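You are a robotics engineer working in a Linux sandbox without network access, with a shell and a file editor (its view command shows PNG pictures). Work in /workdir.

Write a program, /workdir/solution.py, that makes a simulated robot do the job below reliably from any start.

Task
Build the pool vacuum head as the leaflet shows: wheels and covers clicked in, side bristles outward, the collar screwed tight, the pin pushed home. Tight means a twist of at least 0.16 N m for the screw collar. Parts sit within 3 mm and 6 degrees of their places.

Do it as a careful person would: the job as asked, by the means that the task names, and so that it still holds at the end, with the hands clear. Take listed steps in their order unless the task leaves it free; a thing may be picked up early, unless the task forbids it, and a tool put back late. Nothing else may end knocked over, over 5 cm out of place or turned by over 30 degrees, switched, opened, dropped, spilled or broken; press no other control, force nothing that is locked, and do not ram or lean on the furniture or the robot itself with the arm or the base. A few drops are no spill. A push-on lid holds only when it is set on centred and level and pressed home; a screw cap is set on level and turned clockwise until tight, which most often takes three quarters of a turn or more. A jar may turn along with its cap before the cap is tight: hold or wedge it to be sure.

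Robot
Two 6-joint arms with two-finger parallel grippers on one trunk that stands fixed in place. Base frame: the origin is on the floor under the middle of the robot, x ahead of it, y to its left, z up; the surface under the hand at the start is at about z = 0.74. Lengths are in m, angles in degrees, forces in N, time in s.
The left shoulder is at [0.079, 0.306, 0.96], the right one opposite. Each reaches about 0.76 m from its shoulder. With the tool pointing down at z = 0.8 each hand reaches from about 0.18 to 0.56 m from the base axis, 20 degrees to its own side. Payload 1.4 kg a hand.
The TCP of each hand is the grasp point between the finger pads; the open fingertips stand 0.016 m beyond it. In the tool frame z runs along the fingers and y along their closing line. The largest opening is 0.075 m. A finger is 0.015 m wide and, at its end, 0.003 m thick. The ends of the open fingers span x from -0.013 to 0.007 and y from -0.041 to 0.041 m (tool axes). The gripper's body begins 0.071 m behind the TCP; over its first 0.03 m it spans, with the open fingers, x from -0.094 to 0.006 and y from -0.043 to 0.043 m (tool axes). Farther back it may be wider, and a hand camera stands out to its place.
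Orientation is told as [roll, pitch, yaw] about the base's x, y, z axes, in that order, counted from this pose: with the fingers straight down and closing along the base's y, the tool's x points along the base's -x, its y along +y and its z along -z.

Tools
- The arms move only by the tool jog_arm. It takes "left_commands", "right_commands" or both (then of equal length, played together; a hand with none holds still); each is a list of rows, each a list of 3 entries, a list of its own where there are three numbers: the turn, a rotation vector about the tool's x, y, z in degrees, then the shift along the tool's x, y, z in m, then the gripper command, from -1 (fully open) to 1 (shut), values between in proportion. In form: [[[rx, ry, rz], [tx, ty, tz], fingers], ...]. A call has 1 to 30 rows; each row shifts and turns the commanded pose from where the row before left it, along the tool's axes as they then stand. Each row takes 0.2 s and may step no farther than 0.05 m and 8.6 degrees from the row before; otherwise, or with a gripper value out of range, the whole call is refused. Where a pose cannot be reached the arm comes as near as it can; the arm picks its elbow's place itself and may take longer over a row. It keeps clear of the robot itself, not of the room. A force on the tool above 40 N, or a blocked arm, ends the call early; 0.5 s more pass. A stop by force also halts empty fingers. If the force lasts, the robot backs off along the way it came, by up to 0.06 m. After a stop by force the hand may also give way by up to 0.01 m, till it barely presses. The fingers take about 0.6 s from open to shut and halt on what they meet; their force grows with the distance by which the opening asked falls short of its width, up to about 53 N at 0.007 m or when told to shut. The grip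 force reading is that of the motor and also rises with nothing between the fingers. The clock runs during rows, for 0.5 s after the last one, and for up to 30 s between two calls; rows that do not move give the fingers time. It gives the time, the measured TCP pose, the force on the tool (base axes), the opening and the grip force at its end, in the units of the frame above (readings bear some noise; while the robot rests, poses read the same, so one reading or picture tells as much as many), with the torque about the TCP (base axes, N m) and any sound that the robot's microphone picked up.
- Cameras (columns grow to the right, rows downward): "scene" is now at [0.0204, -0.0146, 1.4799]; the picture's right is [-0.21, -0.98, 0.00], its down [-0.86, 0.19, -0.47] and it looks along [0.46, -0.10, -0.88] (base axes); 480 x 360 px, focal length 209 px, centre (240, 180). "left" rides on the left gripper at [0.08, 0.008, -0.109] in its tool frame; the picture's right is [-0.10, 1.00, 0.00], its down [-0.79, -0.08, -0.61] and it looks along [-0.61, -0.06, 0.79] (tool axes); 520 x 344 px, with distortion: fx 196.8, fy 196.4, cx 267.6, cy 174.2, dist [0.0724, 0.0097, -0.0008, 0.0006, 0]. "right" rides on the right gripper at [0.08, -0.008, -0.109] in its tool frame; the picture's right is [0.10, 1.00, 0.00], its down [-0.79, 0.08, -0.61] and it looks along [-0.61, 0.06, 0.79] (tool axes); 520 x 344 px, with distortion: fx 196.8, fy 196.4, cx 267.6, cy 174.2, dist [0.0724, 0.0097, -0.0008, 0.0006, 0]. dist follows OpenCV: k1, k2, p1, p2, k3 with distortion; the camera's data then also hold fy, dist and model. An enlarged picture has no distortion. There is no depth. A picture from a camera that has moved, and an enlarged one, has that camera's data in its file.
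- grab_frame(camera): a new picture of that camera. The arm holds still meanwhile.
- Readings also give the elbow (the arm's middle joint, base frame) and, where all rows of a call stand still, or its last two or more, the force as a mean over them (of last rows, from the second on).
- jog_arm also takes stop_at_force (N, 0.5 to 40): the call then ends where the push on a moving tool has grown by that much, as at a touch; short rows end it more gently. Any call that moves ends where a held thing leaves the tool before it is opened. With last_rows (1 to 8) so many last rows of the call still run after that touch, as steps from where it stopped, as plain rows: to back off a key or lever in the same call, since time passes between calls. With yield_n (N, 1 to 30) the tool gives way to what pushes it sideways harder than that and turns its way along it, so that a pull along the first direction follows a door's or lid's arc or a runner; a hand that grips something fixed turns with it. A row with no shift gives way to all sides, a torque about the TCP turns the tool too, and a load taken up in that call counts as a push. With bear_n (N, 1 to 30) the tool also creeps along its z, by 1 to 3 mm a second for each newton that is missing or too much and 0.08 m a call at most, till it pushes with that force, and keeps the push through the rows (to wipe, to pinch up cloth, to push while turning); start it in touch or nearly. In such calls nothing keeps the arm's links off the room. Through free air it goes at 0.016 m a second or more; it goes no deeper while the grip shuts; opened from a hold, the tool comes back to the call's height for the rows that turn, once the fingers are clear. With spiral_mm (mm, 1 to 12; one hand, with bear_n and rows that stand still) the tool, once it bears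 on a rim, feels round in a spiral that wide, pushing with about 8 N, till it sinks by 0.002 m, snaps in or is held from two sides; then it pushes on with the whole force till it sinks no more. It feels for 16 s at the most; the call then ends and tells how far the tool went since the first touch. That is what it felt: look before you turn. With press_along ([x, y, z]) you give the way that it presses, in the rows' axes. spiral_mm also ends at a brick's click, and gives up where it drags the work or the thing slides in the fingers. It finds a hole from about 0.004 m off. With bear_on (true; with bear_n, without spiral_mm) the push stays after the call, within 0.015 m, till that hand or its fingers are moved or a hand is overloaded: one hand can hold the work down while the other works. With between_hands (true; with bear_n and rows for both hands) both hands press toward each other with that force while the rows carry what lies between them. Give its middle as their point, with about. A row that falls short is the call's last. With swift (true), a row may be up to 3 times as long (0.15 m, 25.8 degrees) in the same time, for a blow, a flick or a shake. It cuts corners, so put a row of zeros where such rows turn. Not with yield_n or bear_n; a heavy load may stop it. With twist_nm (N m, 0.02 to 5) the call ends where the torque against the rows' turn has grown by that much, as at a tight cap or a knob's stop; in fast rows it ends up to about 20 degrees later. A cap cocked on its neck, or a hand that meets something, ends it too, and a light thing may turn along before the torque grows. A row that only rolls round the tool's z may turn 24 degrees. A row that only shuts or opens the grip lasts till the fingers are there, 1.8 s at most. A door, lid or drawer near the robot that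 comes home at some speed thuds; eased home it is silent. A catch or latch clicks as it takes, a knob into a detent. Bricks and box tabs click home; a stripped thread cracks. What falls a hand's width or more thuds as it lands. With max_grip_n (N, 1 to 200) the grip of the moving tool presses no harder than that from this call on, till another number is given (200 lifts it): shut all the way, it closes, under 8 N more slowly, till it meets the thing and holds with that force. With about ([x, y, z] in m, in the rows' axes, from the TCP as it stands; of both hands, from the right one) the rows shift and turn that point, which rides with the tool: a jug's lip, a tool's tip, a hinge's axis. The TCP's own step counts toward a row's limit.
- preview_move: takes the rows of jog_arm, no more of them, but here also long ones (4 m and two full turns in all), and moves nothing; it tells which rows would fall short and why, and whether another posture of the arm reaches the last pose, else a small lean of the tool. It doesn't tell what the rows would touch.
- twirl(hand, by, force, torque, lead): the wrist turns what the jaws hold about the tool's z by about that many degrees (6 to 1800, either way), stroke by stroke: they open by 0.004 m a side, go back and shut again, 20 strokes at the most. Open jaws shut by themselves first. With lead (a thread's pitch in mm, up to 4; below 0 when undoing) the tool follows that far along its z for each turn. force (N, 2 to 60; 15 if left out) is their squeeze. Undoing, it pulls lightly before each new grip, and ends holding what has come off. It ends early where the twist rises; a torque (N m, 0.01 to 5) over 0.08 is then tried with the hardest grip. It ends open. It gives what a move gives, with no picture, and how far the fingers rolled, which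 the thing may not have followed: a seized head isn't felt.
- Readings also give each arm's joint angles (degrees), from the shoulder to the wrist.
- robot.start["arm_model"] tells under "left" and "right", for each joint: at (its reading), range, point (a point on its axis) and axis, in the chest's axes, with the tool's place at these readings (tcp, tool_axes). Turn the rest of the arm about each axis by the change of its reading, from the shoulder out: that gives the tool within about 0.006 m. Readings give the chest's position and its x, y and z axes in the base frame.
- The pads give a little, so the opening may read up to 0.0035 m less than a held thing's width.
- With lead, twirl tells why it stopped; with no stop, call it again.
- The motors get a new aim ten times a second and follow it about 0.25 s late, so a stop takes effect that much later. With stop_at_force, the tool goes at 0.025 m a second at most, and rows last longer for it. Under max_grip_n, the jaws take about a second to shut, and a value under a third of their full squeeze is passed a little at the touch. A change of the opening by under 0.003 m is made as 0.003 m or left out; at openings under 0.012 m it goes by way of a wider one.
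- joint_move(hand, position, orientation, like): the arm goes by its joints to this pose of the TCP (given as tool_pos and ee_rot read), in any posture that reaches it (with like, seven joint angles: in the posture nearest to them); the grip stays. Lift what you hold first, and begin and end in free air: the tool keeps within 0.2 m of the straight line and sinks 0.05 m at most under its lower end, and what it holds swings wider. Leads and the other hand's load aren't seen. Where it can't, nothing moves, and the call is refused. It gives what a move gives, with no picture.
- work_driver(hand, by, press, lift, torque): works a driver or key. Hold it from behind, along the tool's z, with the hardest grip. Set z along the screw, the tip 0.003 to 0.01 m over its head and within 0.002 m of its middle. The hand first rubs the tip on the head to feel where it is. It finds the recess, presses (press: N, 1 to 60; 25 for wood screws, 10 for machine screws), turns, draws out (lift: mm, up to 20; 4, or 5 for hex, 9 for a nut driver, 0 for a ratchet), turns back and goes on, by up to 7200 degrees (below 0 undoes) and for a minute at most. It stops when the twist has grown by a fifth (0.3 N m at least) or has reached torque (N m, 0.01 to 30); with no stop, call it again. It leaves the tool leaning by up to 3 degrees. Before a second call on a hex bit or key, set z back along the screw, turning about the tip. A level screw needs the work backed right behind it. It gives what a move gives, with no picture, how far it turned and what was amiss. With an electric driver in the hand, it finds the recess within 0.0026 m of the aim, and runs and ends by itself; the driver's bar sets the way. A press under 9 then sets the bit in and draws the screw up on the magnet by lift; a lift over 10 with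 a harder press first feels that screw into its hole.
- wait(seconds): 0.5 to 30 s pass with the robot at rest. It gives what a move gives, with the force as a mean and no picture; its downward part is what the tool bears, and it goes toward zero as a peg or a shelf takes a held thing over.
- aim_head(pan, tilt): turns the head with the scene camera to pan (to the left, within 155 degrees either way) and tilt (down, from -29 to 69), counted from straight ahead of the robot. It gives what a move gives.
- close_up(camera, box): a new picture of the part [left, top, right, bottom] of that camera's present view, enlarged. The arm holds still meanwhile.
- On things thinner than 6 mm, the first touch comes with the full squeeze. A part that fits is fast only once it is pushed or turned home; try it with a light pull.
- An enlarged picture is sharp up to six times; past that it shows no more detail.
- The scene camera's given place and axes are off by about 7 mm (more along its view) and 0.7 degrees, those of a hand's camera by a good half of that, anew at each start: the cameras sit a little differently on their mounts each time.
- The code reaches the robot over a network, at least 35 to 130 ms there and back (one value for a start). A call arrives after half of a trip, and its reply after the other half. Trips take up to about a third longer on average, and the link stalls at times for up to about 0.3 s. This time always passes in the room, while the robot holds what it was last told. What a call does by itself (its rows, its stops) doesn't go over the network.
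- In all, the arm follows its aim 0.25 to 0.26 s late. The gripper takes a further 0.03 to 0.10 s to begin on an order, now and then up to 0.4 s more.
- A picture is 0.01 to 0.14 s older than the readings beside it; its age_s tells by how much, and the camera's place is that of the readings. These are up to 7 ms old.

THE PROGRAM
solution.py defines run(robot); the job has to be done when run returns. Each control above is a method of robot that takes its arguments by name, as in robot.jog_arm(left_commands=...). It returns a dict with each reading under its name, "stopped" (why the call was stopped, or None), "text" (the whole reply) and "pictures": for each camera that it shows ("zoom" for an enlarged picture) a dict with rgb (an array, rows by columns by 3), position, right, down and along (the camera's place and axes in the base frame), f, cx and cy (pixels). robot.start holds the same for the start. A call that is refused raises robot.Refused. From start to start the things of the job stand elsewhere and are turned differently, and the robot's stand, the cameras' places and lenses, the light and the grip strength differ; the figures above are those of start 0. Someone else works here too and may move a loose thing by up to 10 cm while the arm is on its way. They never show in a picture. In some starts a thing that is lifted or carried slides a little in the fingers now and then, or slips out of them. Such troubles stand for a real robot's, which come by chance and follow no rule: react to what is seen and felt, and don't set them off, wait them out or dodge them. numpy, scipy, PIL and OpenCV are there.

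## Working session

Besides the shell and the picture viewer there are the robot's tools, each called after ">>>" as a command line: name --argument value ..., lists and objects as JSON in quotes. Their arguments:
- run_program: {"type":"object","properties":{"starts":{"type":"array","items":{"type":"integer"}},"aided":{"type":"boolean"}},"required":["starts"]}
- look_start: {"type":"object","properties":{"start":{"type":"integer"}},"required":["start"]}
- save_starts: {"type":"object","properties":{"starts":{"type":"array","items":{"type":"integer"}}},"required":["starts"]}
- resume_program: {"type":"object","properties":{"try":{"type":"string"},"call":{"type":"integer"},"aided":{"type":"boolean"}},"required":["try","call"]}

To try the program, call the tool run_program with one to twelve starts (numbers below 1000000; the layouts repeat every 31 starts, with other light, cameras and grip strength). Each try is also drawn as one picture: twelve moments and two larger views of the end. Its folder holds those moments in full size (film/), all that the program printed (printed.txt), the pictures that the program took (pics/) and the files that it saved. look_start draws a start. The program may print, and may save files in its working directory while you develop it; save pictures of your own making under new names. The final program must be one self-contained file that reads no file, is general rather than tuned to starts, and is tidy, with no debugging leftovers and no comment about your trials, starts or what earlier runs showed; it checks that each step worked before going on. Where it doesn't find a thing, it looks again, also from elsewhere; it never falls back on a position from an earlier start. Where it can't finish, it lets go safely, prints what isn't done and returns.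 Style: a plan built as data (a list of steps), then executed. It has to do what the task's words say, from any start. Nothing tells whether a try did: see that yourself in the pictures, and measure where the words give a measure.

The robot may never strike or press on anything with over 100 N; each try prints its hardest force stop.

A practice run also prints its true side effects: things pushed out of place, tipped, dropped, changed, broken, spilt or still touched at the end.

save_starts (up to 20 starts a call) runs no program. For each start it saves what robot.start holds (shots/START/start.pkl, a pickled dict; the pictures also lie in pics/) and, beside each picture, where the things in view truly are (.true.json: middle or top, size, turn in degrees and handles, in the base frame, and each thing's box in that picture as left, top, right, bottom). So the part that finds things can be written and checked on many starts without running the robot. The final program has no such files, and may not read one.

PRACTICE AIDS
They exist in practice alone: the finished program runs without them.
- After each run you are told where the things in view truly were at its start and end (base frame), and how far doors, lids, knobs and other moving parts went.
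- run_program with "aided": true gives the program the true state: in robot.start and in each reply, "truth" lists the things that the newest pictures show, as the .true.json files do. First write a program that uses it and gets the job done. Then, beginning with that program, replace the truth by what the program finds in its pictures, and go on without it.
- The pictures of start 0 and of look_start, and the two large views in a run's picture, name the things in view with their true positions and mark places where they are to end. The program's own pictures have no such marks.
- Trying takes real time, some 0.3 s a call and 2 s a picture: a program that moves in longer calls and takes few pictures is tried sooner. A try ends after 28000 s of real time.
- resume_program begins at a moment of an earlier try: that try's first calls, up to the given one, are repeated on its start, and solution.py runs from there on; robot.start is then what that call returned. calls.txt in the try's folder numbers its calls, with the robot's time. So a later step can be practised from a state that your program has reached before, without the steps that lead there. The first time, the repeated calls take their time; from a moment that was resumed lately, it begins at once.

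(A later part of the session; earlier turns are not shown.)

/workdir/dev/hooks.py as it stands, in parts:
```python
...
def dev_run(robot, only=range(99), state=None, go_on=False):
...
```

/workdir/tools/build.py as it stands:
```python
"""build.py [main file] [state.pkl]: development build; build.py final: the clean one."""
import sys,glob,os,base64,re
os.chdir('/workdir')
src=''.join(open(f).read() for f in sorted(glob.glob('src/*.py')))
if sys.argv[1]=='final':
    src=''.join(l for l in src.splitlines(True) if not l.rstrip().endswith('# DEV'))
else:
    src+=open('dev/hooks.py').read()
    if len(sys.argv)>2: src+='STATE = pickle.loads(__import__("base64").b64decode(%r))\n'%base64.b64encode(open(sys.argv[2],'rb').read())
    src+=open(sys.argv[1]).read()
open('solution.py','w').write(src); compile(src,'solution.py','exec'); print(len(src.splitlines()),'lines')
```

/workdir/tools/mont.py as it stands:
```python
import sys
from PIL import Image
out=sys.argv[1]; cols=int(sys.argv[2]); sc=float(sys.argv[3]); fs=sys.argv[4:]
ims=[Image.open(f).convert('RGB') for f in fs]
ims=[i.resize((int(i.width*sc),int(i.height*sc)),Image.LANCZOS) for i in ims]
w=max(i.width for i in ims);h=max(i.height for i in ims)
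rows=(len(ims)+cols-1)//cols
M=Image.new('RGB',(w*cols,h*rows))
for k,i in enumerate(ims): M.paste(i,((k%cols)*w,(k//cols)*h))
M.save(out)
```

```bash
cd /workdir; cat dev/mock.py; cat dev/mockd.py; cat dev/x20.py | head -30
```

```text
"""mock.py layouts...: runs the whole plan on an ideal robot with the vision patched out."""
from lib2 import *
import lib2, traceback
V=os.environ.get('V')
class Mock:
    class Refused(Exception): pass
    def __init__(s,st):
        s.start=pickle.load(open(f'../shots/{st%31}/start.pkl','rb')); s.r={k:v for k,v in s.start.items() if k!='pictures'}; s.r['stopped']=None; s.calls=0; s.t=0
        s.cmd={d:pose(s.r[d+'_tool_pos'],Rotation.from_euler('xyz',s.r[d+'_ee_rot'],degrees=True).as_matrix()@DOWN) for d in ('left','right')}; s.q={}; s.turned=0
    def out(s,d):
        a=s.w.arms[d=='right']; c=a.chain.ik(s.cmd[d])-a.sag(a.q); q=s.q.get(d,c); b=a.friction.lead(np.ones(6),a.chain.levers(q))-a.friction.lead(np.zeros(6),a.chain.levers(q))
        s.q[d]=q=np.clip(q,c-abs(b),c+abs(b)); T=a.chain.fk(q)
        s.r[d+'_tool_pos']=T[:3,3]; s.r[d+'_ee_rot']=Rotation.from_matrix(T[:3,:3]@DOWN).as_euler('xyz',degrees=True)
    def jog_arm(s,left_commands=None,right_commands=None,**o):
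        s.calls+=1; r={}
        for d,rows in (('left',left_commands),('right',right_commands)):
            for t,sh,f in rows or ():
                assert norm(t)<=8.6 and norm(sh)<=.05 and abs(f)<=1 and len(rows)<=30
                s.cmd[d]=s.cmd[d]@pose(sh,rot(np.array(t)*DEG)); s.out(d); s.t+=.2
                s.r[d+'_gripper_width']=(1-f)/2*WIDEST if f<1 else s.width
                if 'twist_nm' in o:
                    s.turned+=abs(t[2])
                    if s.turned>300: return dict(s.r,stopped='twist')
        s.t+=.6
        return dict(s.r)
    def joint_move(s,hand,position,orientation,like):
        s.cmd[hand]=pose(position,Rotation.from_euler('xyz',orientation,degrees=True).as_matrix()@DOWN); s.out(hand); return dict(s.r)
    def close_up(s,camera,box): return dict(pictures=dict(zoom=dict(rgb=np.full((86,130,3),128,np.uint8),f=50,cx=65,cy=43)))
    def wait(s,seconds): return dict(s.r)
lib2.measure=lambda shape,T,*a,**k:(T,.6)
Bench.inspect=lambda *a:True
Bench.sight_deck=Bench.glimpse_deck=lambda s,*a:(s.deck,.5)
Worker.find_fingers=lambda s:True
Calibration.learn=lambda s,*a:s.views.append(a)
Friction.learn=lambda *a:None
_pick=Route.pick; _take=Worker.take; _press=Arm.press; _over=Bench.overview
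def pick(s,*a):
    r=_pick(s,*a); R.width=r[2].width; return r
Route.pick=pick
def press(s,force,at,*a,**k):
    aim=s.aim; _press(s,force*.02,at,*a)
    if norm(force)>(30 if len(R.w.bench.fitted)%3==0 else 15): s.sounds+='snap'
Arm.press=press
def nudge(s,turns): s.follow(s.q+turns,moving=turns!=0)
Arm.nudge=nudge
Arm.resists=lambda s,w:True
Arm.stir=lambda *a:None
_sf=Worker.sight_fitted
Worker.sight_fitted=lambda s,p:(_sf(s,p),p.T)[1]
RELAYS=[]
_sq=Job.squeeze_pin
def sq(s): R.width=.0536; _sq(s)
Job.squeeze_pin=sq
_sd=Worker.set_down
def sd(s,*a): RELAYS.append(s.kind.name); return _sd(s,*a)
Worker.set_down=sd
_dn=Worker.draw_nearer
def dn(s,t):
    pull=best_pull(s.arms,t,Relief(s.bench.obstacles(t)))[2]; RELAYS.append('PULL-'+t.kind.name); sv=s.survey
    s.survey=lambda: s.bench.loose.append(Thing(t.kind,shifted(t.T,pull*.8))); _dn(s,t); del s.survey
Worker.draw_nearer=dn
_pa=Worker.put_aside
def pa(s,t,c): _pa(s,t,c); RELAYS.append('ASIDE(%d,%d)'%tuple(s.bench.loose[-1].T[:2,3]*1e3))
Worker.put_aside=pa
if V: lib2.note=lambda *a: print('  ',*a) if a[0] in V.split(',') or V=='all' else None
else: lib2.note=lambda *a: print('   ',*a) if a[0]=='TROUBLE' else None
for st in map(int,sys.argv[1:]):
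    D=pickle.load(open(glob.glob(f'../runs/*_start{st}/scene.pkl')[0],'rb')); m=mosaic0(D); lib2.mosaic=lambda r: Picture(m,given_pose(m),.85)
    R=Mock(st); w=R.w=Job(R); t0=time.time(); R.width=.05
    def over(s):
        if s.deck is None:
            f=f'../tmp/over{st}.pkl'
            if os.path.exists(f):
                s.deck,s.middle,L=pickle.load(open(f,'rb')); s.loose=[Thing(KINDS[n],T) for n,T in L]
            else:
                _over(s); pickle.dump((s.deck,s.middle,[(t.kind.name,t.T) for t in s.loose]),open(f,'wb'))
            print(st,'missing',[k.name for k in PARTS if s.missing(k)],end=' ')
            for k in PARTS:
                if s.missing(k): s.loose.append(Thing(k,k.lying(rz(1),*(s.middle[:2]+[.22,-.27]))))
    Bench.overview=over
    try:
        for name,*step in plan():
            if V: print(name)
            tr=w.attempt(*step)
            if tr:
                print(st,'FAILED',name,repr(tr)); pickle.dump((w.bench.deck,w.bench.middle,[(t.kind.name,t.T) for t in w.bench.loose],[(t.kind.name,t.T) for t in w.bench.fitted]),open(f'../tmp/fail{st}.pkl','wb')); break
    except Exception: traceback.print_exc()
    print(st,'calls',R.calls,'time %.0f'%R.t,'cpu %.0f'%(time.time()-t0),'relays',*RELAYS,flush=True); RELAYS.clear()
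import sys,re
x=open(sys.argv.pop(1)).read(); s=open('mock.py').read()
x='DEV={"t":0}\n'+x[:x.index('def run(robot)')].replace("note('DROP',","R.width=0; DEV['T']=w.kind.lying(rz(RNG.random()*7)@[np.eye(3),ry(90*DEG)][RNG.integers(2) if w.kind in (WEIGHT,COVER,SWIVEL,COLLAR,FORK) else 0],*T[:2,3],.036*deck); note('DROP',")+'''
DROPS.update(weight=2,cover=1,wheel=1,brush=1,swivel=1,fork=1,pin=1,collar=1,ring=1); SEATINGS[FORK]=ForkTrials
Bench.suspects=lambda b,*a:[DEV['T']]
Bench.identify=lambda b,k,p,v:(note('VIEWS',[round(np.degrees(np.arccos(unit(a[0].T[:3,3]-p)@unit(c[0].T[:3,3]-p)))) for a,c in zip(v,v[1:]+v[:1])]),b.loose.append(Thing(k,DEV['T'],True)),True)[2]
'''
s=s.replace("for st in map(int","exec(%r,lib2.__dict__)\nfor st in map(int"%x).replace("t0=time.time(); R.width=.05","t0=time.time(); R.width=.05; lib2.R=R")
exec(s)
class ForkTrials:
    def __init__(s, w, seat, tool): s.a = w, seat, tool
    def run(s):
        for trial in range(6):
            self = (Seating, ForkSeating)[trial % 2](*s.a); note('TRIAL fork', trial); d0 = self.bench.deck; out = []
            self.approach(); self.set_out(self.kind.gates[0])
            for _ in range(7):
                gate = self.next_gate()
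                if gate is None:
                    self.push_home(); self.arm.relax(); self.look(); break
                self.try_gate(gate); out.append(int(gate[0]))
            note('RESULT fork', type(self).__name__, out, '%.1f' % self.standing()[0], self.standing()[1], 'deck', offset(d0, self.bench.deck)[[0, 1, 5]] / [MM, MM, DEG])
            self.arm.rise(0.05)
        Seating(*s.a).run()
class PinTrials(PinSeating):
    def run(self):
        gate = self.kind.gates[0]; odds = self.odds.copy()
        for trial in range(6):
            note('TRIAL pin', trial); out = []; self.odds, self.farther = odds.copy(), 0
            self.approach(); d0 = self.bench.deck; self.set_out(gate)
            for _ in range(4):
                if not self.next_gate():
                    out.append(self.standing()[0]); self.push_home(); out.append(self.standing()[0]); break
                self.try_gate(gate)
            note('RESULT pin', _, np.array(out), 'deck', offset(d0, self.bench.deck)[[0, 1, 5]] / [MM, MM, DEG])
            self.arm.line(shifted(self.arm.T, self.way() * (self.standing()[0] - 40) * MM), 2 * DEG, learn=False); self.arm.shut(50); self.look()
        super().run()
SEATINGS.update({FORK: ForkTrials, PIN: PinTrials})
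_obst = Bench.obstacles
def obst(self, without=None):
```

```bash
cd /workdir/dev; export OMP_NUM_THREADS=1; (time timeout 560 python mock.py 31 32 33 34 35 36 37 38 39 40 > ../tmp/mockA.txt 2>&1) 2>&1 | grep real & (timeout 560 python mock.py 41 42 43 44 45 46 47 48 49 50 > ../tmp/mockB.txt 2>&1); wait; cut -c1-220 ../tmp/mockA.txt ../tmp/mockB.txt | tail -60
```

```text
real	6m31.672s
31 missing ['pin'] 31 calls 519 time 1366 cpu 50 relays wheel wheel wheel cover pin
32 missing [] 32 calls 442 time 1157 cpu 35 relays
33 missing [] 33 calls 478 time 1262 cpu 42 relays wheel cover pin
34 missing ['brush'] 34 calls 488 time 1287 cpu 37 relays weight brush brush
35 missing [] 35 calls 513 time 1332 cpu 43 relays wheel wheel brush brush fork ASIDE(372,-598)
36 missing [] 36 calls 496 time 1279 cpu 37 relays brush fork ASIDE(612,-418) brush
37 missing [] 37 calls 479 time 1272 cpu 32 relays cover brush pin
38 missing [] 38 calls 457 time 1174 cpu 32 relays brush
39 missing [] 39 calls 476 time 1253 cpu 40 relays PULL-weight cover brush
40 missing [] 40 calls 472 time 1233 cpu 41 relays brush pin
41 missing [] 41 calls 539 time 1417 cpu 59 relays wheel wheel wheel weight PULL-cover brush pin
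42 missing ['fork'] 42 calls 456 time 1189 cpu 35 relays weight
43 missing [] 43 calls 484 time 1273 cpu 43 relays wheel wheel weight pin
44 missing [] 44 calls 456 time 1187 cpu 25 relays pin
45 missing [] 45 calls 505 time 1318 cpu 45 relays wheel wheel weight weight cover
46 missing [] 46 calls 437 time 1148 cpu 30 relays
47 missing [] 47 calls 481 time 1278 cpu 38 relays brush fork PULL-pin
48 missing [] 48 calls 456 time 1193 cpu 36 relays wheel
49 missing [] 49 calls 499 time 1313 cpu 43 relays fork ASIDE(540,-454) brush pin
50 missing [] 50 calls 520 time 1391 cpu 64 relays wheel wheel weight fork ASIDE(300,-84) PULL-pin PULL-pin
```

```bash
cd /workdir; cat > dev/full.py <<'E'
def run(robot): dev_run(robot)
E
python tools/build.py dev/full.py; cp -r src tmp/src_021
```

```text
2497 lines
```

>>> run_program --starts '[93,96,97,98,101,103,104,109,111,112]'

```text
start 93: the program ran to its end; ended at 2710 s after 1587 calls; force stops 0; side effects: none; picture: runs/021_start93/film.png
truly, at the start (base frame, m): vacuum head deck middle [0.346, -0.141, 0.771], turned -90.0 degrees; ballast weight middle [0.545, 0.374, 0.748], turned 38.0 degrees; ballast weight middle [0.346, 0.299, 0.748], turned -3.0 degrees; ballast weight middle [0.477, 0.248, 0.748], turned -17.0 degrees; ballast weight middle [0.377, 0.389, 0.748], turned -115.0 degrees; side brush middle [0.387, -0.488, 0.752], turned -52.0 degrees; side brush middle [0.546, -0.484, 0.752], turned -46.0 degrees; slip ring middle [0.488, 0.009, 0.756], turned -107.0 degrees; hose swivel middle [0.563, 0.091, 0.769], turned 89.0 degrees; pole fork middle [0.5, -0.336, 0.802], turned -109.0 degrees; fork pin middle [0.572, -0.408, 0.748], turned 64.0 degrees; vacuum wheel middle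 [0.205, 0.05, 0.76], turned 114.0 degrees; weight cover middle [0.432, -0.62, 0.748], turned 76.0 degrees; vacuum wheel middle [0.465, 0.351, 0.76], turned -73.0 degrees; weight cover middle [0.231, -0.479, 0.748], turned 1.0 degrees; vacuum wheel middle [0.632, 0.242, 0.76], turned -27.0 degrees
truly, at the end (base frame, m): vacuum head deck middle [0.325, -0.113, 0.771], turned -102.0 degrees; ballast weight middle [0.376, -0.045, 0.764], turned -102.0 degrees; ballast weight middle [0.306, -0.031, 0.764], turned -102.0 degrees; ballast weight middle [0.274, -0.181, 0.764], turned 78.0 degrees; side brush middle [0.361, 0.059, 0.768], turned 78.0 degrees; side brush middle [0.289, -0.285, 0.768], turned -102.0 degrees; slip ring middle [0.325, -0.113, 0.792], turned -161.0 degrees; hose swivel middle [0.325, -0.113, 0.824], turned 53.0 degrees; pole fork middle [0.378, -0.124, 0.818], turned -102.0 degrees; fork pin middle [0.376, -0.132, 0.79], turned -103.0 degrees; vacuum wheel middle [0.333, -0.251, 0.761], turned 79.0 degrees; weight cover middle [0.376, -0.045, 0.769], turned -102.0 degrees; vacuum wheel middle [0.388, 0.011, 0.761], turned 78.0 degrees; weight cover middle [0.345, -0.196, 0.769], turned -102.0 degrees; vacuum wheel middle [0.317, 0.026, 0.761], turned -102.0 degrees; weight cover middle [0.274, -0.181, 0.769], turned 78.0 degrees

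start 96: the program ran to its end; ended at 6352 s after 2650 calls; force stops 0; side effects: none; picture: runs/021_start96/film.png
truly, at the start (base frame, m): vacuum head deck middle [0.381, 0.035, 0.771], turned -90.0 degrees; ballast weight middle [0.612, 0.455, 0.748], turned -56.0 degrees; ballast weight middle [0.283, 0.392, 0.748], turned 46.0 degrees; ballast weight middle [0.587, 0.577, 0.748], turned 31.0 degrees; ballast weight middle [0.52, 0.521, 0.748], turned -13.0 degrees; side brush middle [0.426, -0.47, 0.752], turned 44.0 degrees; side brush middle [0.608, -0.202, 0.752], turned -143.0 degrees; slip ring middle [0.536, 0.155, 0.756], turned -90.0 degrees; hose swivel middle [0.577, 0.245, 0.769], turned -162.0 degrees; pole fork middle [0.535, -0.174, 0.802], turned -91.0 degrees; fork pin middle [0.414, -0.314, 0.748], turned 102.0 degrees; vacuum wheel middle [0.479, 0.245, 0.76], turned 33.0 degrees; weight cover middle [0.35, -0.263, 0.748], turned -122.0 degrees; vacuum wheel middle [0.356, 0.48, 0.76], turned 118.0 degrees; weight cover middle [0.297, -0.408, 0.748], turned -85.0 degrees; vacuum wheel middle [0.634, 0.344, 0.76], turned 45.0 degrees
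truly, at the end (base frame, m): vacuum head deck middle [0.341, 0.021, 0.771], turned -93.0 degrees; ballast weight middle [0.381, 0.096, 0.764], turned -93.0 degrees; ballast weight middle [0.3, -0.054, 0.764], turned -93.0 degrees; ballast weight middle [0.309, 0.099, 0.764], turned -93.0 degrees; ballast weight middle [0.372, -0.058, 0.764], turned -93.0 degrees; side brush middle [0.35, 0.196, 0.768], turned 87.0 degrees; side brush middle [0.331, -0.155, 0.768], turned -93.0 degrees; slip ring middle [0.341, 0.02, 0.792], turned 178.0 degrees; hose swivel middle [0.34, 0.021, 0.824], turned -115.0 degrees; pole fork middle [0.359, -0.019, 0.82], turned -94.0 degrees; fork pin middle [0.414, -0.314, 0.748], turned 102.0 degrees; vacuum wheel middle [0.312, 0.157, 0.761], turned 87.0 degrees; weight cover middle [0.381, 0.096, 0.769], turned -93.0 degrees; vacuum wheel middle [0.369, -0.115, 0.761], turned 87.0 degrees; weight cover middle [0.309, 0.1, 0.769], turned 87.0 degrees; vacuum wheel middle [0.384, 0.153, 0.761], turned 87.0 degrees
FAILED fit the fork Lost('no fork is in sight')

start 97: the program ran to its end; ended at 1728 s after 1108 calls; force stops 0; side effects: none; picture: runs/021_start97/film.png
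truly, at the start (base frame, m): vacuum head deck middle [0.452, -0.035, 0.771], turned -90.0 degrees; ballast weight middle [0.399, 0.461, 0.748], turned -92.0 degrees; ballast weight middle [0.33, 0.288, 0.748], turned -152.0 degrees; ballast weight middle [0.324, 0.167, 0.748], turned -18.0 degrees; ballast weight middle [0.351, 0.38, 0.748], turned 21.0 degrees; side brush middle [0.68, -0.354, 0.752], turned -11.0 degrees; side brush middle [0.482, -0.381, 0.752], turned 147.0 degrees; slip ring middle [0.606, 0.099, 0.756], turned -108.0 degrees; hose swivel middle [0.628, 0.007, 0.769], turned -58.0 degrees; pole fork middle [0.585, -0.216, 0.802], turned -61.0 degrees; fork pin middle [0.549, -0.292, 0.748], turned 163.0 degrees; vacuum wheel middle [0.507, 0.339, 0.76], turned -141.0 degrees; weight cover middle [0.436, -0.462, 0.748], turned -88.0 degrees; vacuum wheel middle [0.581, 0.36, 0.76], turned 54.0 degrees; weight cover middle [0.545, -0.457, 0.748], turned 39.0 degrees; vacuum wheel middle [0.674, 0.283, 0.76], turned 51.0 degrees
truly, at the end (base frame, m): vacuum head deck middle [0.445, -0.031, 0.771], turned -90.0 degrees; ballast weight middle [0.409, 0.046, 0.764], turned 90.0 degrees; ballast weight middle [0.481, 0.046, 0.764], turned 90.0 degrees; ballast weight middle [0.48, -0.108, 0.764], turned -90.0 degrees; ballast weight middle [0.408, -0.108, 0.764], turned -90.0 degrees; side brush middle [0.68, -0.354, 0.752], turned -11.0 degrees; side brush middle [0.446, 0.144, 0.768], turned 90.0 degrees; slip ring middle [0.606, 0.099, 0.756], turned -108.0 degrees; hose swivel middle [0.628, 0.007, 0.769], turned -58.0 degrees; pole fork middle [0.585, -0.216, 0.802], turned -61.0 degrees; fork pin middle [0.549, -0.292, 0.748], turned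 163.0 degrees; vacuum wheel middle [0.408, -0.165, 0.761], turned -90.0 degrees; weight cover middle [0.409, 0.046, 0.769], turned 90.0 degrees; vacuum wheel middle [0.48, -0.166, 0.761], turned 90.0 degrees; weight cover middle [0.409, -0.108, 0.769], turned 90.0 degrees; vacuum wheel middle [0.41, 0.103, 0.761], turned 90.0 degrees
FAILED fit the brush no. 2 Trouble('the deck is not in sight')

start 98: the program ran to its end; ended at 2705 s after 1630 calls; force stops 0; side effects: none; picture: runs/021_start98/film.png
truly, at the start (base frame, m): vacuum head deck middle [0.416, 0.071, 0.771], turned -90.0 degrees; ballast weight middle [0.299, 0.422, 0.748], turned 138.0 degrees; ballast weight middle [0.472, 0.628, 0.748], turned 95.0 degrees; ballast weight middle [0.488, 0.481, 0.748], turned 33.0 degrees; ballast weight middle [0.714, 0.474, 0.748], turned -168.0 degrees; side brush middle [0.624, -0.153, 0.752], turned 94.0 degrees; side brush middle [0.585, -0.379, 0.752], turned -2.0 degrees; slip ring middle [0.591, 0.232, 0.756], turned -97.0 degrees; hose swivel middle [0.536, 0.13, 0.769], turned -115.0 degrees; pole fork middle [0.561, -0.114, 0.802], turned -94.0 degrees; fork pin middle [0.378, -0.409, 0.748], turned 118.0 degrees; vacuum wheel middle [0.278, 0.516, 0.76], turned -53.0 degrees; weight cover middle [0.415, -0.349, 0.748], turned 15.0 degrees; vacuum wheel middle [0.584, 0.468, 0.76], turned 143.0 degrees; weight cover middle [0.493, -0.203, 0.748], turned -38.0 degrees; vacuum wheel middle [0.515, 0.557, 0.76], turned 119.0 degrees
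truly, at the end (base frame, m): vacuum head deck middle [0.408, 0.074, 0.771], turned -91.0 degrees; ballast weight middle [0.371, -0.003, 0.764], turned 89.0 degrees; ballast weight middle [0.373, 0.151, 0.764], turned -91.0 degrees; ballast weight middle [0.443, -0.004, 0.764], turned -91.0 degrees; side brush middle [0.406, -0.102, 0.768], turned -91.0 degrees; side brush middle [0.411, 0.249, 0.768], turned 89.0 degrees; slip ring middle [0.408, 0.073, 0.792], turned -90.0 degrees; hose swivel middle [0.408, 0.073, 0.824], turned 23.0 degrees; pole fork middle [0.462, 0.073, 0.818], turned 89.0 degrees; fork pin middle [0.462, 0.065, 0.79], turned -91.0 degrees; vacuum wheel middle [0.442, -0.061, 0.761], turned -90.0 degrees; weight cover middle [0.373, 0.151, 0.769], turned 89.0 degrees; vacuum wheel middle [0.446, 0.207, 0.761], turned 89.0 degrees; weight cover middle [0.371, -0.003, 0.769], turned 89.0 degrees; vacuum wheel middle [0.374, 0.208, 0.761], turned 89.0 degrees; weight cover middle [0.445, 0.15, 0.769], turned -91.0 degrees

start 101: the program ran to its end; ended at 2342 s after 1424 calls; force stops 0; side effects: none; picture: runs/021_start101/film.png
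truly, at the start (base frame, m): vacuum head deck middle [0.416, 0.0, 0.771], turned -90.0 degrees; ballast weight middle [0.331, 0.54, 0.748], turned 52.0 degrees; ballast weight middle [0.715, 0.326, 0.748], turned 0.0 degrees; ballast weight middle [0.591, 0.376, 0.748], turned 160.0 degrees; ballast weight middle [0.532, 0.501, 0.748], turned 172.0 degrees; side brush middle [0.513, -0.444, 0.752], turned 178.0 degrees; side brush middle [0.392, -0.309, 0.752], turned -64.0 degrees; slip ring middle [0.577, 0.137, 0.756], turned -108.0 degrees; hose swivel middle [0.581, 0.024, 0.769], turned -61.0 degrees; pole fork middle [0.562, -0.195, 0.802], turned -83.0 degrees; fork pin middle [0.491, -0.238, 0.748], turned 139.0 degrees; vacuum wheel middle [0.484, 0.389, 0.76], turned -96.0 degrees; weight cover middle [0.307, -0.208, 0.748], turned -68.0 degrees; vacuum wheel middle [0.362, 0.45, 0.76], turned -121.0 degrees; weight cover middle [0.617, -0.298, 0.748], turned 102.0 degrees; vacuum wheel middle [0.632, 0.247, 0.76], turned -153.0 degrees
truly, at the end (base frame, m): vacuum head deck middle [0.41, 0.004, 0.771], turned -90.0 degrees; ballast weight middle [0.374, -0.074, 0.764], turned -90.0 degrees; ballast weight middle [0.446, -0.073, 0.764], turned 90.0 degrees; ballast weight middle [0.375, 0.081, 0.764], turned 90.0 degrees; side brush middle [0.41, -0.232, 0.751], turned 120.0 degrees; side brush middle [0.411, 0.179, 0.768], turned 90.0 degrees; slip ring middle [0.577, 0.137, 0.756], turned -108.0 degrees; hose swivel middle [0.581, 0.024, 0.769], turned -61.0 degrees; pole fork middle [0.562, -0.195, 0.802], turned -83.0 degrees; fork pin middle [0.491, -0.238, 0.748], turned 139.0 degrees; vacuum wheel middle [0.375, 0.138, 0.761], turned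 -91.0 degrees; weight cover middle [0.447, 0.081, 0.769], turned -90.0 degrees; vacuum wheel middle [0.446, -0.13, 0.761], turned -90.0 degrees; weight cover middle [0.446, -0.073, 0.769], turned -90.0 degrees; vacuum wheel middle [0.447, 0.138, 0.761], turned -91.0 degrees; weight cover middle [0.375, 0.081, 0.769], turned 90.0 degrees
FAILED fit the brush no. 2 Lost('the brush is not where it was')

start 103: the program ran to its end; ended at 1610 s after 973 calls; force stops 0; side effects: none; picture: runs/021_start103/film.png
truly, at the start (base frame, m): vacuum head deck middle [0.416, -0.141, 0.771], turned -90.0 degrees; ballast weight middle [0.442, 0.351, 0.748], turned 84.0 degrees; ballast weight middle [0.281, 0.244, 0.748], turned 122.0 degrees; ballast weight middle [0.626, 0.325, 0.748], turned -78.0 degrees; ballast weight middle [0.376, 0.32, 0.748], turned -33.0 degrees; side brush middle [0.409, -0.471, 0.752], turned -131.0 degrees; side brush middle [0.556, -0.584, 0.752], turned 59.0 degrees; slip ring middle [0.571, -0.021, 0.756], turned -90.0 degrees; hose swivel middle [0.513, -0.067, 0.769], turned -96.0 degrees; pole fork middle [0.541, -0.322, 0.802], turned -81.0 degrees; fork pin middle [0.47, -0.527, 0.748], turned -9.0 degrees; vacuum wheel middle [0.328, 0.178, 0.76], turned -112.0 degrees; weight cover middle [0.486, -0.41, 0.748], turned -109.0 degrees; vacuum wheel middle [0.661, 0.194, 0.76], turned 112.0 degrees; weight cover middle [0.748, -0.511, 0.748], turned -43.0 degrees; vacuum wheel middle [0.636, 0.121, 0.76], turned -137.0 degrees
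truly, at the end (base frame, m): vacuum head deck middle [0.412, -0.14, 0.771], turned -90.0 degrees; ballast weight middle [0.447, -0.218, 0.764], turned -91.0 degrees; ballast weight middle [0.375, -0.217, 0.764], turned 90.0 degrees; ballast weight middle [0.448, -0.063, 0.764], turned 90.0 degrees; ballast weight middle [0.376, -0.063, 0.764], turned -90.0 degrees; side brush middle [0.409, -0.471, 0.752], turned -131.0 degrees; side brush middle [0.556, -0.584, 0.752], turned 59.0 degrees; slip ring middle [0.571, -0.021, 0.756], turned -90.0 degrees; hose swivel middle [0.513, -0.067, 0.769], turned -96.0 degrees; pole fork middle [0.541, -0.322, 0.802], turned -81.0 degrees; fork pin middle [0.47, -0.527, 0.748], turned -9.0 degrees; vacuum wheel middle [0.375, -0.274, 0.761], turned -90.0 degrees; weight cover middle [0.449, -0.064, 0.769], turned -90.0 degrees; vacuum wheel middle [0.377, -0.006, 0.761], turned 89.0 degrees; weight cover middle [0.693, -0.492, 0.748], turned -45.0 degrees; vacuum wheel middle [0.447, -0.275, 0.761], turned -90.0 degrees
FAILED fit the cover no. 4 Trouble('the cover is out of reach')

start 104: the program ran to its end; ended at 3563 s after 2064 calls; force stops 0; side effects: none; picture: runs/021_start104/film.png
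truly, at the start (base frame, m): vacuum head deck middle [0.381, 0.035, 0.771], turned -90.0 degrees; ballast weight middle [0.232, 0.342, 0.748], turned 77.0 degrees; ballast weight middle [0.443, 0.509, 0.748], turned 68.0 degrees; ballast weight middle [0.606, 0.384, 0.748], turned -147.0 degrees; ballast weight middle [0.546, 0.423, 0.748], turned -111.0 degrees; side brush middle [0.269, -0.372, 0.752], turned -97.0 degrees; side brush middle [0.455, -0.365, 0.752], turned 139.0 degrees; slip ring middle [0.539, 0.177, 0.756], turned -80.0 degrees; hose swivel middle [0.48, 0.052, 0.769], turned -99.0 degrees; pole fork middle [0.544, -0.155, 0.802], turned -106.0 degrees; fork pin middle [0.642, -0.281, 0.748], turned -147.0 degrees; vacuum wheel middle [0.291, 0.384, 0.76], turned 124.0 degrees; weight cover middle [0.28, -0.176, 0.748], turned -59.0 degrees; vacuum wheel middle [0.614, 0.286, 0.76], turned 76.0 degrees; weight cover middle [0.333, -0.255, 0.748], turned -1.0 degrees; vacuum wheel middle [0.269, 0.483, 0.76], turned 64.0 degrees
truly, at the end (base frame, m): vacuum head deck middle [0.371, 0.016, 0.771], turned -90.0 degrees; ballast weight middle [0.407, 0.093, 0.764], turned 90.0 degrees; ballast weight middle [0.334, -0.06, 0.764], turned -90.0 degrees; ballast weight middle [0.335, 0.093, 0.764], turned 90.0 degrees; ballast weight middle [0.406, -0.061, 0.764], turned 90.0 degrees; side brush middle [0.37, -0.159, 0.768], turned -90.0 degrees; side brush middle [0.372, 0.192, 0.768], turned 90.0 degrees; slip ring middle [0.371, 0.016, 0.792], turned 100.0 degrees; hose swivel middle [0.371, 0.017, 0.824], turned -84.0 degrees; pole fork middle [0.4, -0.016, 0.818], turned -90.0 degrees; fork pin middle [0.642, -0.281, 0.748], turned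 -147.0 degrees; vacuum wheel middle [0.334, -0.117, 0.761], turned 90.0 degrees; weight cover middle [0.334, -0.06, 0.769], turned 90.0 degrees; vacuum wheel middle [0.335, 0.15, 0.761], turned 89.0 degrees; weight cover middle [0.406, -0.061, 0.769], turned 90.0 degrees; vacuum wheel middle [0.406, -0.118, 0.761], turned 90.0 degrees
FAILED fit the fork Lost('the fork is not where it was')

start 109: the program ran to its end; ended at 3084 s after 1867 calls; force stops 0; side effects: none; picture: runs/021_start109/film.png
truly, at the start (base frame, m): vacuum head deck middle [0.381, 0.106, 0.771], turned -90.0 degrees; ballast weight middle [0.548, 0.512, 0.748], turned -25.0 degrees; ballast weight middle [0.365, 0.644, 0.748], turned 86.0 degrees; ballast weight middle [0.362, 0.481, 0.748], turned 2.0 degrees; ballast weight middle [0.584, 0.338, 0.748], turned 40.0 degrees; side brush middle [0.602, -0.203, 0.752], turned -39.0 degrees; side brush middle [0.578, -0.37, 0.752], turned 136.0 degrees; slip ring middle [0.536, 0.226, 0.756], turned -90.0 degrees; hose swivel middle [0.499, 0.149, 0.769], turned -92.0 degrees; pole fork middle [0.556, -0.092, 0.802], turned -103.0 degrees; fork pin middle [0.686, -0.23, 0.748], turned 131.0 degrees; vacuum wheel middle [0.467, 0.439, 0.76], turned 97.0 degrees; weight cover middle [0.453, -0.213, 0.748], turned 174.0 degrees; vacuum wheel middle [0.604, 0.582, 0.76], turned 154.0 degrees; weight cover middle [0.313, -0.171, 0.748], turned 142.0 degrees; vacuum wheel middle [0.247, 0.501, 0.76], turned -51.0 degrees
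truly, at the end (base frame, m): vacuum head deck middle [0.381, 0.128, 0.771], turned -91.0 degrees; ballast weight middle [0.346, 0.206, 0.764], turned -91.0 degrees; ballast weight middle [0.415, 0.05, 0.764], turned -91.0 degrees; ballast weight middle [0.343, 0.052, 0.764], turned -91.0 degrees; ballast weight middle [0.418, 0.204, 0.764], turned -91.0 degrees; side brush middle [0.384, 0.304, 0.768], turned 89.0 degrees; side brush middle [0.377, -0.048, 0.768], turned -91.0 degrees; hose swivel middle [0.381, 0.128, 0.824], turned -89.0 degrees; pole fork middle [0.434, 0.127, 0.818], turned -91.0 degrees; fork pin middle [0.441, 0.095, 0.764], turned -46.0 degrees; vacuum wheel middle [0.342, -0.005, 0.761], turned 89.0 degrees; weight cover middle [0.346, 0.205, 0.769], turned -91.0 degrees; vacuum wheel middle [0.42, 0.261, 0.761], turned 88.0 degrees; weight cover middle [0.418, 0.204, 0.769], turned 89.0 degrees; vacuum wheel middle [0.348, 0.262, 0.761], turned -91.0 degrees; weight cover middle [0.415, 0.05, 0.769], turned 89.0 degrees
FAILED push the pin home Lost('the deck is not where it was')

start 111: the program ran to its end; ended at 2428 s after 1462 calls; force stops 0; side effects: none; picture: runs/021_start111/film.png
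truly, at the start (base frame, m): vacuum head deck middle [0.381, 0.035, 0.771], turned -90.0 degrees; ballast weight middle [0.249, 0.349, 0.748], turned -132.0 degrees; ballast weight middle [0.629, 0.345, 0.748], turned -169.0 degrees; ballast weight middle [0.539, 0.555, 0.748], turned -158.0 degrees; ballast weight middle [0.369, 0.507, 0.748], turned -128.0 degrees; side brush middle [0.368, -0.34, 0.752], turned -111.0 degrees; side brush middle [0.334, -0.421, 0.752], turned 28.0 degrees; slip ring middle [0.53, 0.183, 0.756], turned -101.0 degrees; hose swivel middle [0.583, 0.268, 0.769], turned 122.0 degrees; pole fork middle [0.528, -0.144, 0.802], turned -67.0 degrees; fork pin middle [0.262, -0.205, 0.748], turned -116.0 degrees; vacuum wheel middle [0.342, 0.427, 0.76], turned 84.0 degrees; weight cover middle [0.573, -0.202, 0.748], turned -28.0 degrees; vacuum wheel middle [0.263, 0.235, 0.76], turned -122.0 degrees; weight cover middle [0.271, -0.315, 0.748], turned -99.0 degrees; vacuum wheel middle [0.488, 0.252, 0.76], turned 127.0 degrees
truly, at the end (base frame, m): vacuum head deck middle [0.346, 0.028, 0.771], turned -91.0 degrees; ballast weight middle [0.311, 0.105, 0.764], turned -90.0 degrees; ballast weight middle [0.397, 0.103, 0.769], turned 140.0 degrees; ballast weight middle [0.382, -0.049, 0.764], turned 89.0 degrees; ballast weight middle [0.31, -0.049, 0.764], turned 90.0 degrees; side brush middle [0.345, -0.147, 0.768], turned -91.0 degrees; side brush middle [0.348, 0.204, 0.768], turned 89.0 degrees; slip ring middle [0.346, 0.028, 0.792], turned -170.0 degrees; hose swivel middle [0.347, 0.028, 0.824], turned -113.0 degrees; pole fork middle [0.4, 0.028, 0.818], turned -91.0 degrees; fork pin middle [0.4, 0.019, 0.79],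 turned -91.0 degrees; vacuum wheel middle [0.309, -0.105, 0.761], turned 89.0 degrees; weight cover middle [0.381, -0.049, 0.769], turned 89.0 degrees; vacuum wheel middle [0.384, 0.162, 0.761], turned -91.0 degrees; weight cover middle [0.309, -0.048, 0.769], turned -90.0 degrees; vacuum wheel middle [0.381, -0.106, 0.761], turned 90.0 degrees

start 112: the program ran to its end; ended at 2511 s after 1493 calls; force stops 0; side effects: none; picture: runs/021_start112/film.png
truly, at the start (base frame, m): vacuum head deck middle [0.452, -0.106, 0.771], turned -90.0 degrees; ballast weight middle [0.46, 0.229, 0.748], turned 8.0 degrees; ballast weight middle [0.423, 0.438, 0.748], turned -119.0 degrees; ballast weight middle [0.342, 0.308, 0.748], turned -12.0 degrees; ballast weight middle [0.511, 0.461, 0.748], turned -110.0 degrees; side brush middle [0.438, -0.505, 0.752], turned -91.0 degrees; side brush middle [0.623, -0.356, 0.752], turned 156.0 degrees; slip ring middle [0.604, 0.029, 0.756], turned -93.0 degrees; hose swivel middle [0.655, -0.085, 0.769], turned -61.0 degrees; pole fork middle [0.547, -0.329, 0.802], turned -110.0 degrees; fork pin middle [0.651, -0.423, 0.748], turned 78.0 degrees; vacuum wheel middle [0.705, 0.214, 0.76], turned 162.0 degrees; weight cover middle [0.386, -0.388, 0.748], turned -136.0 degrees; vacuum wheel middle [0.606, 0.274, 0.76], turned -108.0 degrees; weight cover middle [0.343, -0.53, 0.748], turned -56.0 degrees; vacuum wheel middle [0.543, 0.373, 0.76], turned 36.0 degrees
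truly, at the end (base frame, m): vacuum head deck middle [0.444, -0.108, 0.771], turned -90.0 degrees; ballast weight middle [0.48, -0.032, 0.764], turned -90.0 degrees; ballast weight middle [0.408, -0.031, 0.764], turned 90.0 degrees; ballast weight middle [0.479, -0.185, 0.764], turned 90.0 degrees; ballast weight middle [0.407, -0.185, 0.764], turned 90.0 degrees; side brush middle [0.444, 0.068, 0.768], turned 89.0 degrees; side brush middle [0.443, -0.27, 0.768], turned 90.0 degrees; slip ring middle [0.444, -0.108, 0.792], turned -78.0 degrees; hose swivel middle [0.444, -0.108, 0.824], turned -3.0 degrees; pole fork middle [0.498, -0.108, 0.818], turned 90.0 degrees; fork pin middle [0.498, -0.116, 0.79], turned -90.0 degrees; vacuum wheel middle [0.48, 0.026, 0.761], turned -91.0 degrees; weight cover middle [0.408, -0.031, 0.769], turned -90.0 degrees; vacuum wheel middle [0.408, 0.026, 0.761], turned -90.0 degrees; weight cover middle [0.48, -0.031, 0.769], turned 90.0 degrees; vacuum wheel middle [0.479, -0.242, 0.761], turned -90.0 degrees
```

```bash
cd /workdir; cat tools/lg.sh tools/ov.sh; for s in 93 96 97 98 101 103 104 109 111 112; do echo "== $s"; grep -E "TROUBLE" runs/021_start$s/log.txt | cut -c1-170 | head -20; grep STEP runs/021_start$s/log.txt | tail -1; done
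```

```text
#!/bin/bash
# lg.sh run from to [pattern to drop]
awk -v a=$2 -v b=$3 '$2>=a && $2<=b' runs/$1/log.txt | grep -vE "${4:- fit }" | sed -E 's/ +/ /g; s/\[ /[/g; s/\. /.0 /g' | cut -c1-150
#!/bin/bash
# ov.sh run t0 t1 stage-pattern sed-selection [cols] [scale]
python tools/mont.py tmp/m.png ${6:-3} ${7:-1} $(awk -v a=$2 -v b=$3 '$2>=a && $2<=b' runs/$1/log.txt | grep -E "fit [0-9]+ ($4)" | awk -v r=$1 '{printf "runs/%s/ov/%03d_%s_%s.jpg\n",r,$4,$5,$6}' | sed -n "$5")
== 93
 179   398 TROUBLE Lost('the wheel is not where it was') 
1502  2559 TROUBLE Trouble('the pin does not go home') 
1510  2571 TROUBLE Lost('the deck is not where it was') 
1543  2629 TROUBLE Trouble('the pin does not go home') 
1551  2641 TROUBLE Lost('the deck is not where it was') 
1584  2698 STEP 22 take the hands clear real 6264 cpu 226
== 96
1933  3050 TROUBLE Lost('the fork is not in its seat') 
2034  3513 TROUBLE Lost('no fork is in sight') 
2136  3981 TROUBLE Lost('no fork is in sight') 
2238  4457 TROUBLE Lost('no fork is in sight') 
2340  4902 TROUBLE Lost('no fork is in sight') 
2442  5380 TROUBLE Lost('no fork is in sight') 
2544  5829 TROUBLE Lost('no fork is in sight') 
2646  6325 TROUBLE Lost('no fork is in sight') 
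1302  2180 STEP 19 fit the fork real 4881 cpu 172
== 97
 261   439 TROUBLE Trouble('the wheel does not go in') 
 614  1018 TROUBLE Halted('stopped in row 8 (left hand): the held thing left the tool; the commanded pose is now the measured one') 
 898  1468 TROUBLE Trouble('the fingers did not shut on the brush as they should') 
 906  1482 TROUBLE Lost('the brush is not where it was') 
1014  1655 TROUBLE Lost('the brush is not where it was') 
1027  1664 TROUBLE Trouble('the deck is not in sight') 
1040  1673 TROUBLE Trouble('the deck is not in sight') 
1053  1682 TROUBLE Trouble('the deck is not in sight') 
1066  1692 TROUBLE Trouble('the deck is not in sight') 
1079  1701 TROUBLE Trouble('the deck is not in sight') 
1092  1710 TROUBLE Trouble('the deck is not in sight') 
1105  1720 TROUBLE Trouble('the deck is not in sight') 
1008  1640 STEP 14 fit the brush no. 2 real 3452 cpu 182
== 98
 611   966 TROUBLE Halted('stopped in row 5 (right hand): the arm was blocked; the commanded pose is now the measured one') 
 905  1457 TROUBLE Halted('stopped in row 10 (left hand): the held thing left the tool; the commanded pose is now the measured one') 
1012  1634 TROUBLE Halted('stopped in row 7 (right hand): the held thing left the tool; the commanded pose is now the measured one') 
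1609  2662 TROUBLE Trouble('the pin does not go home') 
1627  2693 STEP 22 take the hands clear real 6453 cpu 221
== 101
 492   771 TROUBLE Trouble('the weight is out of reach') 
 894  1397 TROUBLE Halted('stopped in row 7 (right hand): the held thing left the tool; the commanded pose is now the measured one') 
 967  1589 TROUBLE Lost('the brush is not where it was') 
1006  1663 TROUBLE Halted('stopped in row 7 (right hand): the held thing left the tool; the commanded pose is now the measured one') 
1074  1844 TROUBLE Lost('the brush is not where it was') 
1159  1976 TROUBLE Trouble('the brush is not in its seat') 
1355  2202 TROUBLE Trouble('the brush does not go in') 
1369  2226 TROUBLE Lost('the brush is not where it was') 
1420  2330 TROUBLE Lost('the brush is not where it was') 
 879  1368 STEP 14 fit the brush no. 2 real 3013 cpu 145
== 103
 549   919 TROUBLE Trouble('the weight does not go in') 
 899  1491 TROUBLE Trouble('the cover is out of reach') 
 909  1506 TROUBLE Trouble('the cover is out of reach') 
 919  1521 TROUBLE Trouble('the cover is out of reach') 
 929  1537 TROUBLE Trouble('the cover is out of reach') 
 939  1552 TROUBLE Trouble('the cover is out of reach') 
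 949  1568 TROUBLE Trouble('the cover is out of reach') 
 959  1583 TROUBLE Trouble('the cover is out of reach') 
 969  1598 TROUBLE Trouble('the cover is out of reach') 
 848  1372 STEP 12 fit the cover no. 4 real 2923 cpu 131
== 104
 156   323 TROUBLE Lost('the wheel is not where it was') 
1788  2949 TROUBLE Lost('the fork is not in its seat') 
1818  3008 TROUBLE Lost('the fork is not where it was') 
1852  3081 TROUBLE Lost('the fork is not where it was') 
1892  3174 TROUBLE Lost('the fork is not where it was') 
1933  3266 TROUBLE Lost('the fork is not where it was') 
1979  3370 TROUBLE Lost('the fork is not where it was') 
2015  3448 TROUBLE Lost('the fork is not where it was') 
2060  3551 TROUBLE Lost('the fork is not where it was') 
1055  1862 STEP 19 fit the fork real 4175 cpu 163
== 109
 609   976 TROUBLE Halted('stopped in row 8 (left hand): the held thing left the tool; the commanded pose is now the measured one') 
 844  1374 TROUBLE Trouble('the brush does not go in') 
 924  1491 TROUBLE Lost('the brush is not in its seat') 
 943  1525 TROUBLE Lost('the brush is not where it was') 
1050  1718 TROUBLE Lost('the brush is not where it was') 
1721  2840 TROUBLE Trouble('the pin does not go home') 
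1740  2872 TROUBLE Trouble('the pin does not go home') 
1764  2911 TROUBLE Trouble('the pin does not go home') 
1778  2928 TROUBLE Lost('the deck is not where it was') 
1811  2986 TROUBLE Trouble('the pin does not go home') 
1819  2999 TROUBLE Lost('the deck is not where it was') 
1851  3052 TROUBLE Trouble('the pin does not go home') 
1862  3068 TROUBLE Lost('the deck is not where it was') 
1705  2809 STEP 21 push the pin home real 6460 cpu 316
== 111
1090  1852 TROUBLE Lost('the deck is not where it was') 
1111  1887 TROUBLE Lost('the deck is not where it was') 
1170  2003 TROUBLE Lost('the deck is not where it was') 
1328  2234 TROUBLE Lost('the pin is not where it was') 
1459  2416 STEP 22 take the hands clear real 5886 cpu 197
== 112
1490  2500 STEP 22 take the hands clear real 5627 cpu 203
```

```bash
cd /workdir; tools/lg.sh 021_start93 2440 2720; echo; tools/lg.sh 021_start98 2560 2720
```

```text
1424 2441 trim 1 [0.0 -0.2 0.0 -1.3 0.2 0.3]
1425 2443 grip 15.2 15.6 53.1
1427 2445 held 0.44 [-0.3 0.1 0.3 0.5 0.2 -1.7] w 15.2
1427 2445 place True [390.3 -187.8 801.6] q [10.4 27.1 116.4 31.9 57.5 -75.8]
1432 2456 standing 35.5 [1.6 112.7] [0.7 -0.1 -0.0 ]
1435 2460 standing 38.4 [3.7 -1.1] [-0.3 0.3 -1.3]
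1447 2477 trim 11 [-1.1 2.5 0.0 -0.6 0.0 0.3]
1448 2477 standing 34.7 [2.4 0.9] [-0.3 -0.1 -0.3]
1460 2494 trim 11 [-0.6 -1.5 0.0 1.1 0.0 0.1]
1462 2496 held 0.53 [-0.0 0.2 0.0 0.4 1.2 -0.0 ] w 15.2
1462 2496 standing 28.1 [0.0 -1.5] [-1.4 -0.1 -0.1]
1464 2499 standing 25.8 [0.7 -0.7] [-1.1 -0.1 -0.9]
1464 2499 GATE 29 aim [0.0 0.] BLOCKED
1467 2501 held 0.52 [0.1 -0.4 -0.1 -0.4 -1.2 -0.4] w 15.2
1467 2501 standing 36.9 [3.1 0.5] [1.3 0.1 -0.9]
1473 2510 trim 6 [2.1 0.1 0.0 -0.2 0.0 0.4]
1474 2510 standing 37.3 [3.6 -0.2] [1.2 0.1 -0.7]
1475 2512 trim 1 [1.9 -0.2 0.0 -0.2 0.0 0.1]
1477 2515 held 0.49 [0.4 0.4 -0.5 0.5 1.1 0.2] w 15.2
1477 2515 standing 29.2 [-0.9 -0.9] [0.2 0.3 -0.2]
1479 2517 standing 21.0 [-0.2 -1.5] [-0.5 -0.1 -0.7]
1479 2517 GATE 29 aim [-0.2 0.0 ] passed
1482 2520 standing 13.7 [0.1 -2.0 ] [-0.8 0.1 -0.2]
1482 2520 light 6 9.7
1487 2526 SEATED pin 0.45 0.57 [0.1 -16.6 -2.9 -2.5 -0.8 -0.6] [0.1 -16.6 -2.9] 
1487 2526 STATE 20
1487 2526 STEP 21 push the pin home real 5913 cpu 209
1495 2542 trim 0 [0.0 -1.2 0.0 0.1 -0.8 -1.1]
1497 2544 deck 0.43 [-0.6 2.6 -0.1 -0.0 0.0 -0.5]
1497 2544 squeeze at [-0.2 -0.3 0.3 0.1 0.1 1.2] [-0.9 -0.8 -1.6]
1499 2553 squeeze 8 w 70.7 5.0
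1500 2555 squeeze 30 w 62.5 31.2
1502 2559 TROUBLE Trouble('the pin does not go home') 
1510 2571 deck 0.28 [-3.0 10.1 -1.7 0.6 -0.6 -3.5]
1510 2571 TROUBLE Lost('the deck is not where it was') 
1533 2608 deck 0.56 [0.0 -2.5 -0.0 -0.0 -0.0 0.4]
1535 2611 trim 2 [0.0 0.0 0.0 -0.6 0.8 -0.9]
1538 2613 deck 0.36 [-0.3 3.3 -0.1 -0.2 -0.2 -0.3]
1538 2613 squeeze at [0.6 -2.0 1.0 0.5 0.2 0.5] [-0.9 -0.8 0.6]
1540 2623 squeeze 8 w 72.5 8.4
1541 2625 squeeze 30 w 62.2 30.7
1543 2629 TROUBLE Trouble('the pin does not go home') 
1551 2641 deck 0.23 [-4.4 12.3 2.0 0.2 0.8 -4.0 ]
1551 2641 TROUBLE Lost('the deck is not where it was') 
1576 2681 trim 2 [0.0 0.6 0.0 -1.0 0.5 -0.5]
1579 2683 deck 0.39 [-1.3 1.5 0.2 -0.0 -0.0 0.1]
1579 2683 squeeze at [1.4 -1.0 0.5 0.3 -0.1 -0.3] [-0.3 0.3 -0.1]
1581 2692 squeeze 8 w 71.4 9.5
1582 2694 squeeze 30 w 53.6 25.6
1584 2698 STATE 21
1584 2698 STEP 22 take the hands clear real 6264 cpu 226
1587 2710 STATE 22

1551 2573 take pin right 4.2 at [373.1 -393.4 749.1] w 0.0156 q [-9.3 21.9 139.0 -2.9 115.0 46.5]
1556 2580 trim 1 [0.0 -0.8 0.0 -0.4 1.1 0.1]
1557 2582 grip 15.0 15.6 50.5
1559 2584 held 0.52 [0.0 0.0 -0.3 -0.4 0.2 0.3] w 15.0
1559 2584 place True [464.8 40.4 801.1] q [35.3 50.6 74.3 32.9 63.9 -50.5]
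1563 2591 held 0.55 [-0.4 -0.0 1.1 -0.1 1.8 -0.4] w 15.0
1563 2591 standing 37.7 [-0.2 106.9] [-2.0 -0.4 0.3]
1566 2595 standing 36.5 [10.0 -1.] [0.1 0.3 -1.5]
1571 2603 trim 5 [1.5 0.3 0.0 0.5 0.0 -0.2]
1572 2603 standing 36.7 [6.6 0.4] [-0.1 1.2 -1.0 ]
1576 2608 trim 4 [1.4 0.4 0.0 -0.4 0.0 0.0 ]
1578 2610 held 0.56 [0.1 -0.1 -0.6 0.7 -1.8 -0.1] w 15.0
1578 2610 standing 30.2 [0.7 2.2] [1.7 0.5 -0.4]
1580 2613 held 0.55 [-0.2 0.1 0.9 -0.2 2.0 -0.3] w 15.0
1580 2613 standing 19.3 [-0.6 -2.0 ] [-1.9 -0.0 0.5]
1580 2613 GATE 29 aim [0.0 0.] passed
1583 2617 standing 15.7 [0.5 -2.7] [-1.7 0.5 -0.3]
1583 2617 light 6 9.4
1586 2621 standing 13.3 [-0.5 -2.7] [-0.7 0.0 0.0 ]
1586 2621 light 12 9.0
1591 2626 SEATED pin 0.55 0.62 [-0.4 -17.1 -0.1 0.6 -0.4 -0.5] [-0.7 -15.7 -1.6] 
1591 2626 STATE 20
1591 2626 STEP 21 push the pin home real 6299 cpu 219
1602 2647 trim 3 [0.0 -0.0 0.0 -0.3 0.6 1.0 ]
1604 2649 squeeze at [-0.6 -0.2 1.5 -0.4 0.1 -1.2] [0.1 -0.8 0.0 ]
1606 2656 squeeze 8 w 26.7 6.9
1607 2657 squeeze 30 w 26.5 28.2
1609 2662 TROUBLE Trouble('the pin does not go home') 
1619 2676 deck 0.38 [-1.7 2.7 -0.2 0.0 0.0 -0.2]
1620 2677 trim 1 [0.0 -0.9 0.0 0.2 -0.3 0.6]
1622 2679 deck 0.54 [1.3 -2.8 -0.3 -0.0 0.0 0.2]
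1622 2679 squeeze at [-1.2 3.8 2.8 0.2 -0.3 -0.1] [-0.7 -1.8 2.4]
1624 2688 squeeze 8 w 54.0 11.8
1625 2689 squeeze 30 w 53.5 26.8
1627 2693 STATE 21
1627 2693 STEP 22 take the hands clear real 6453 cpu 221
1630 2705 STATE 22
```

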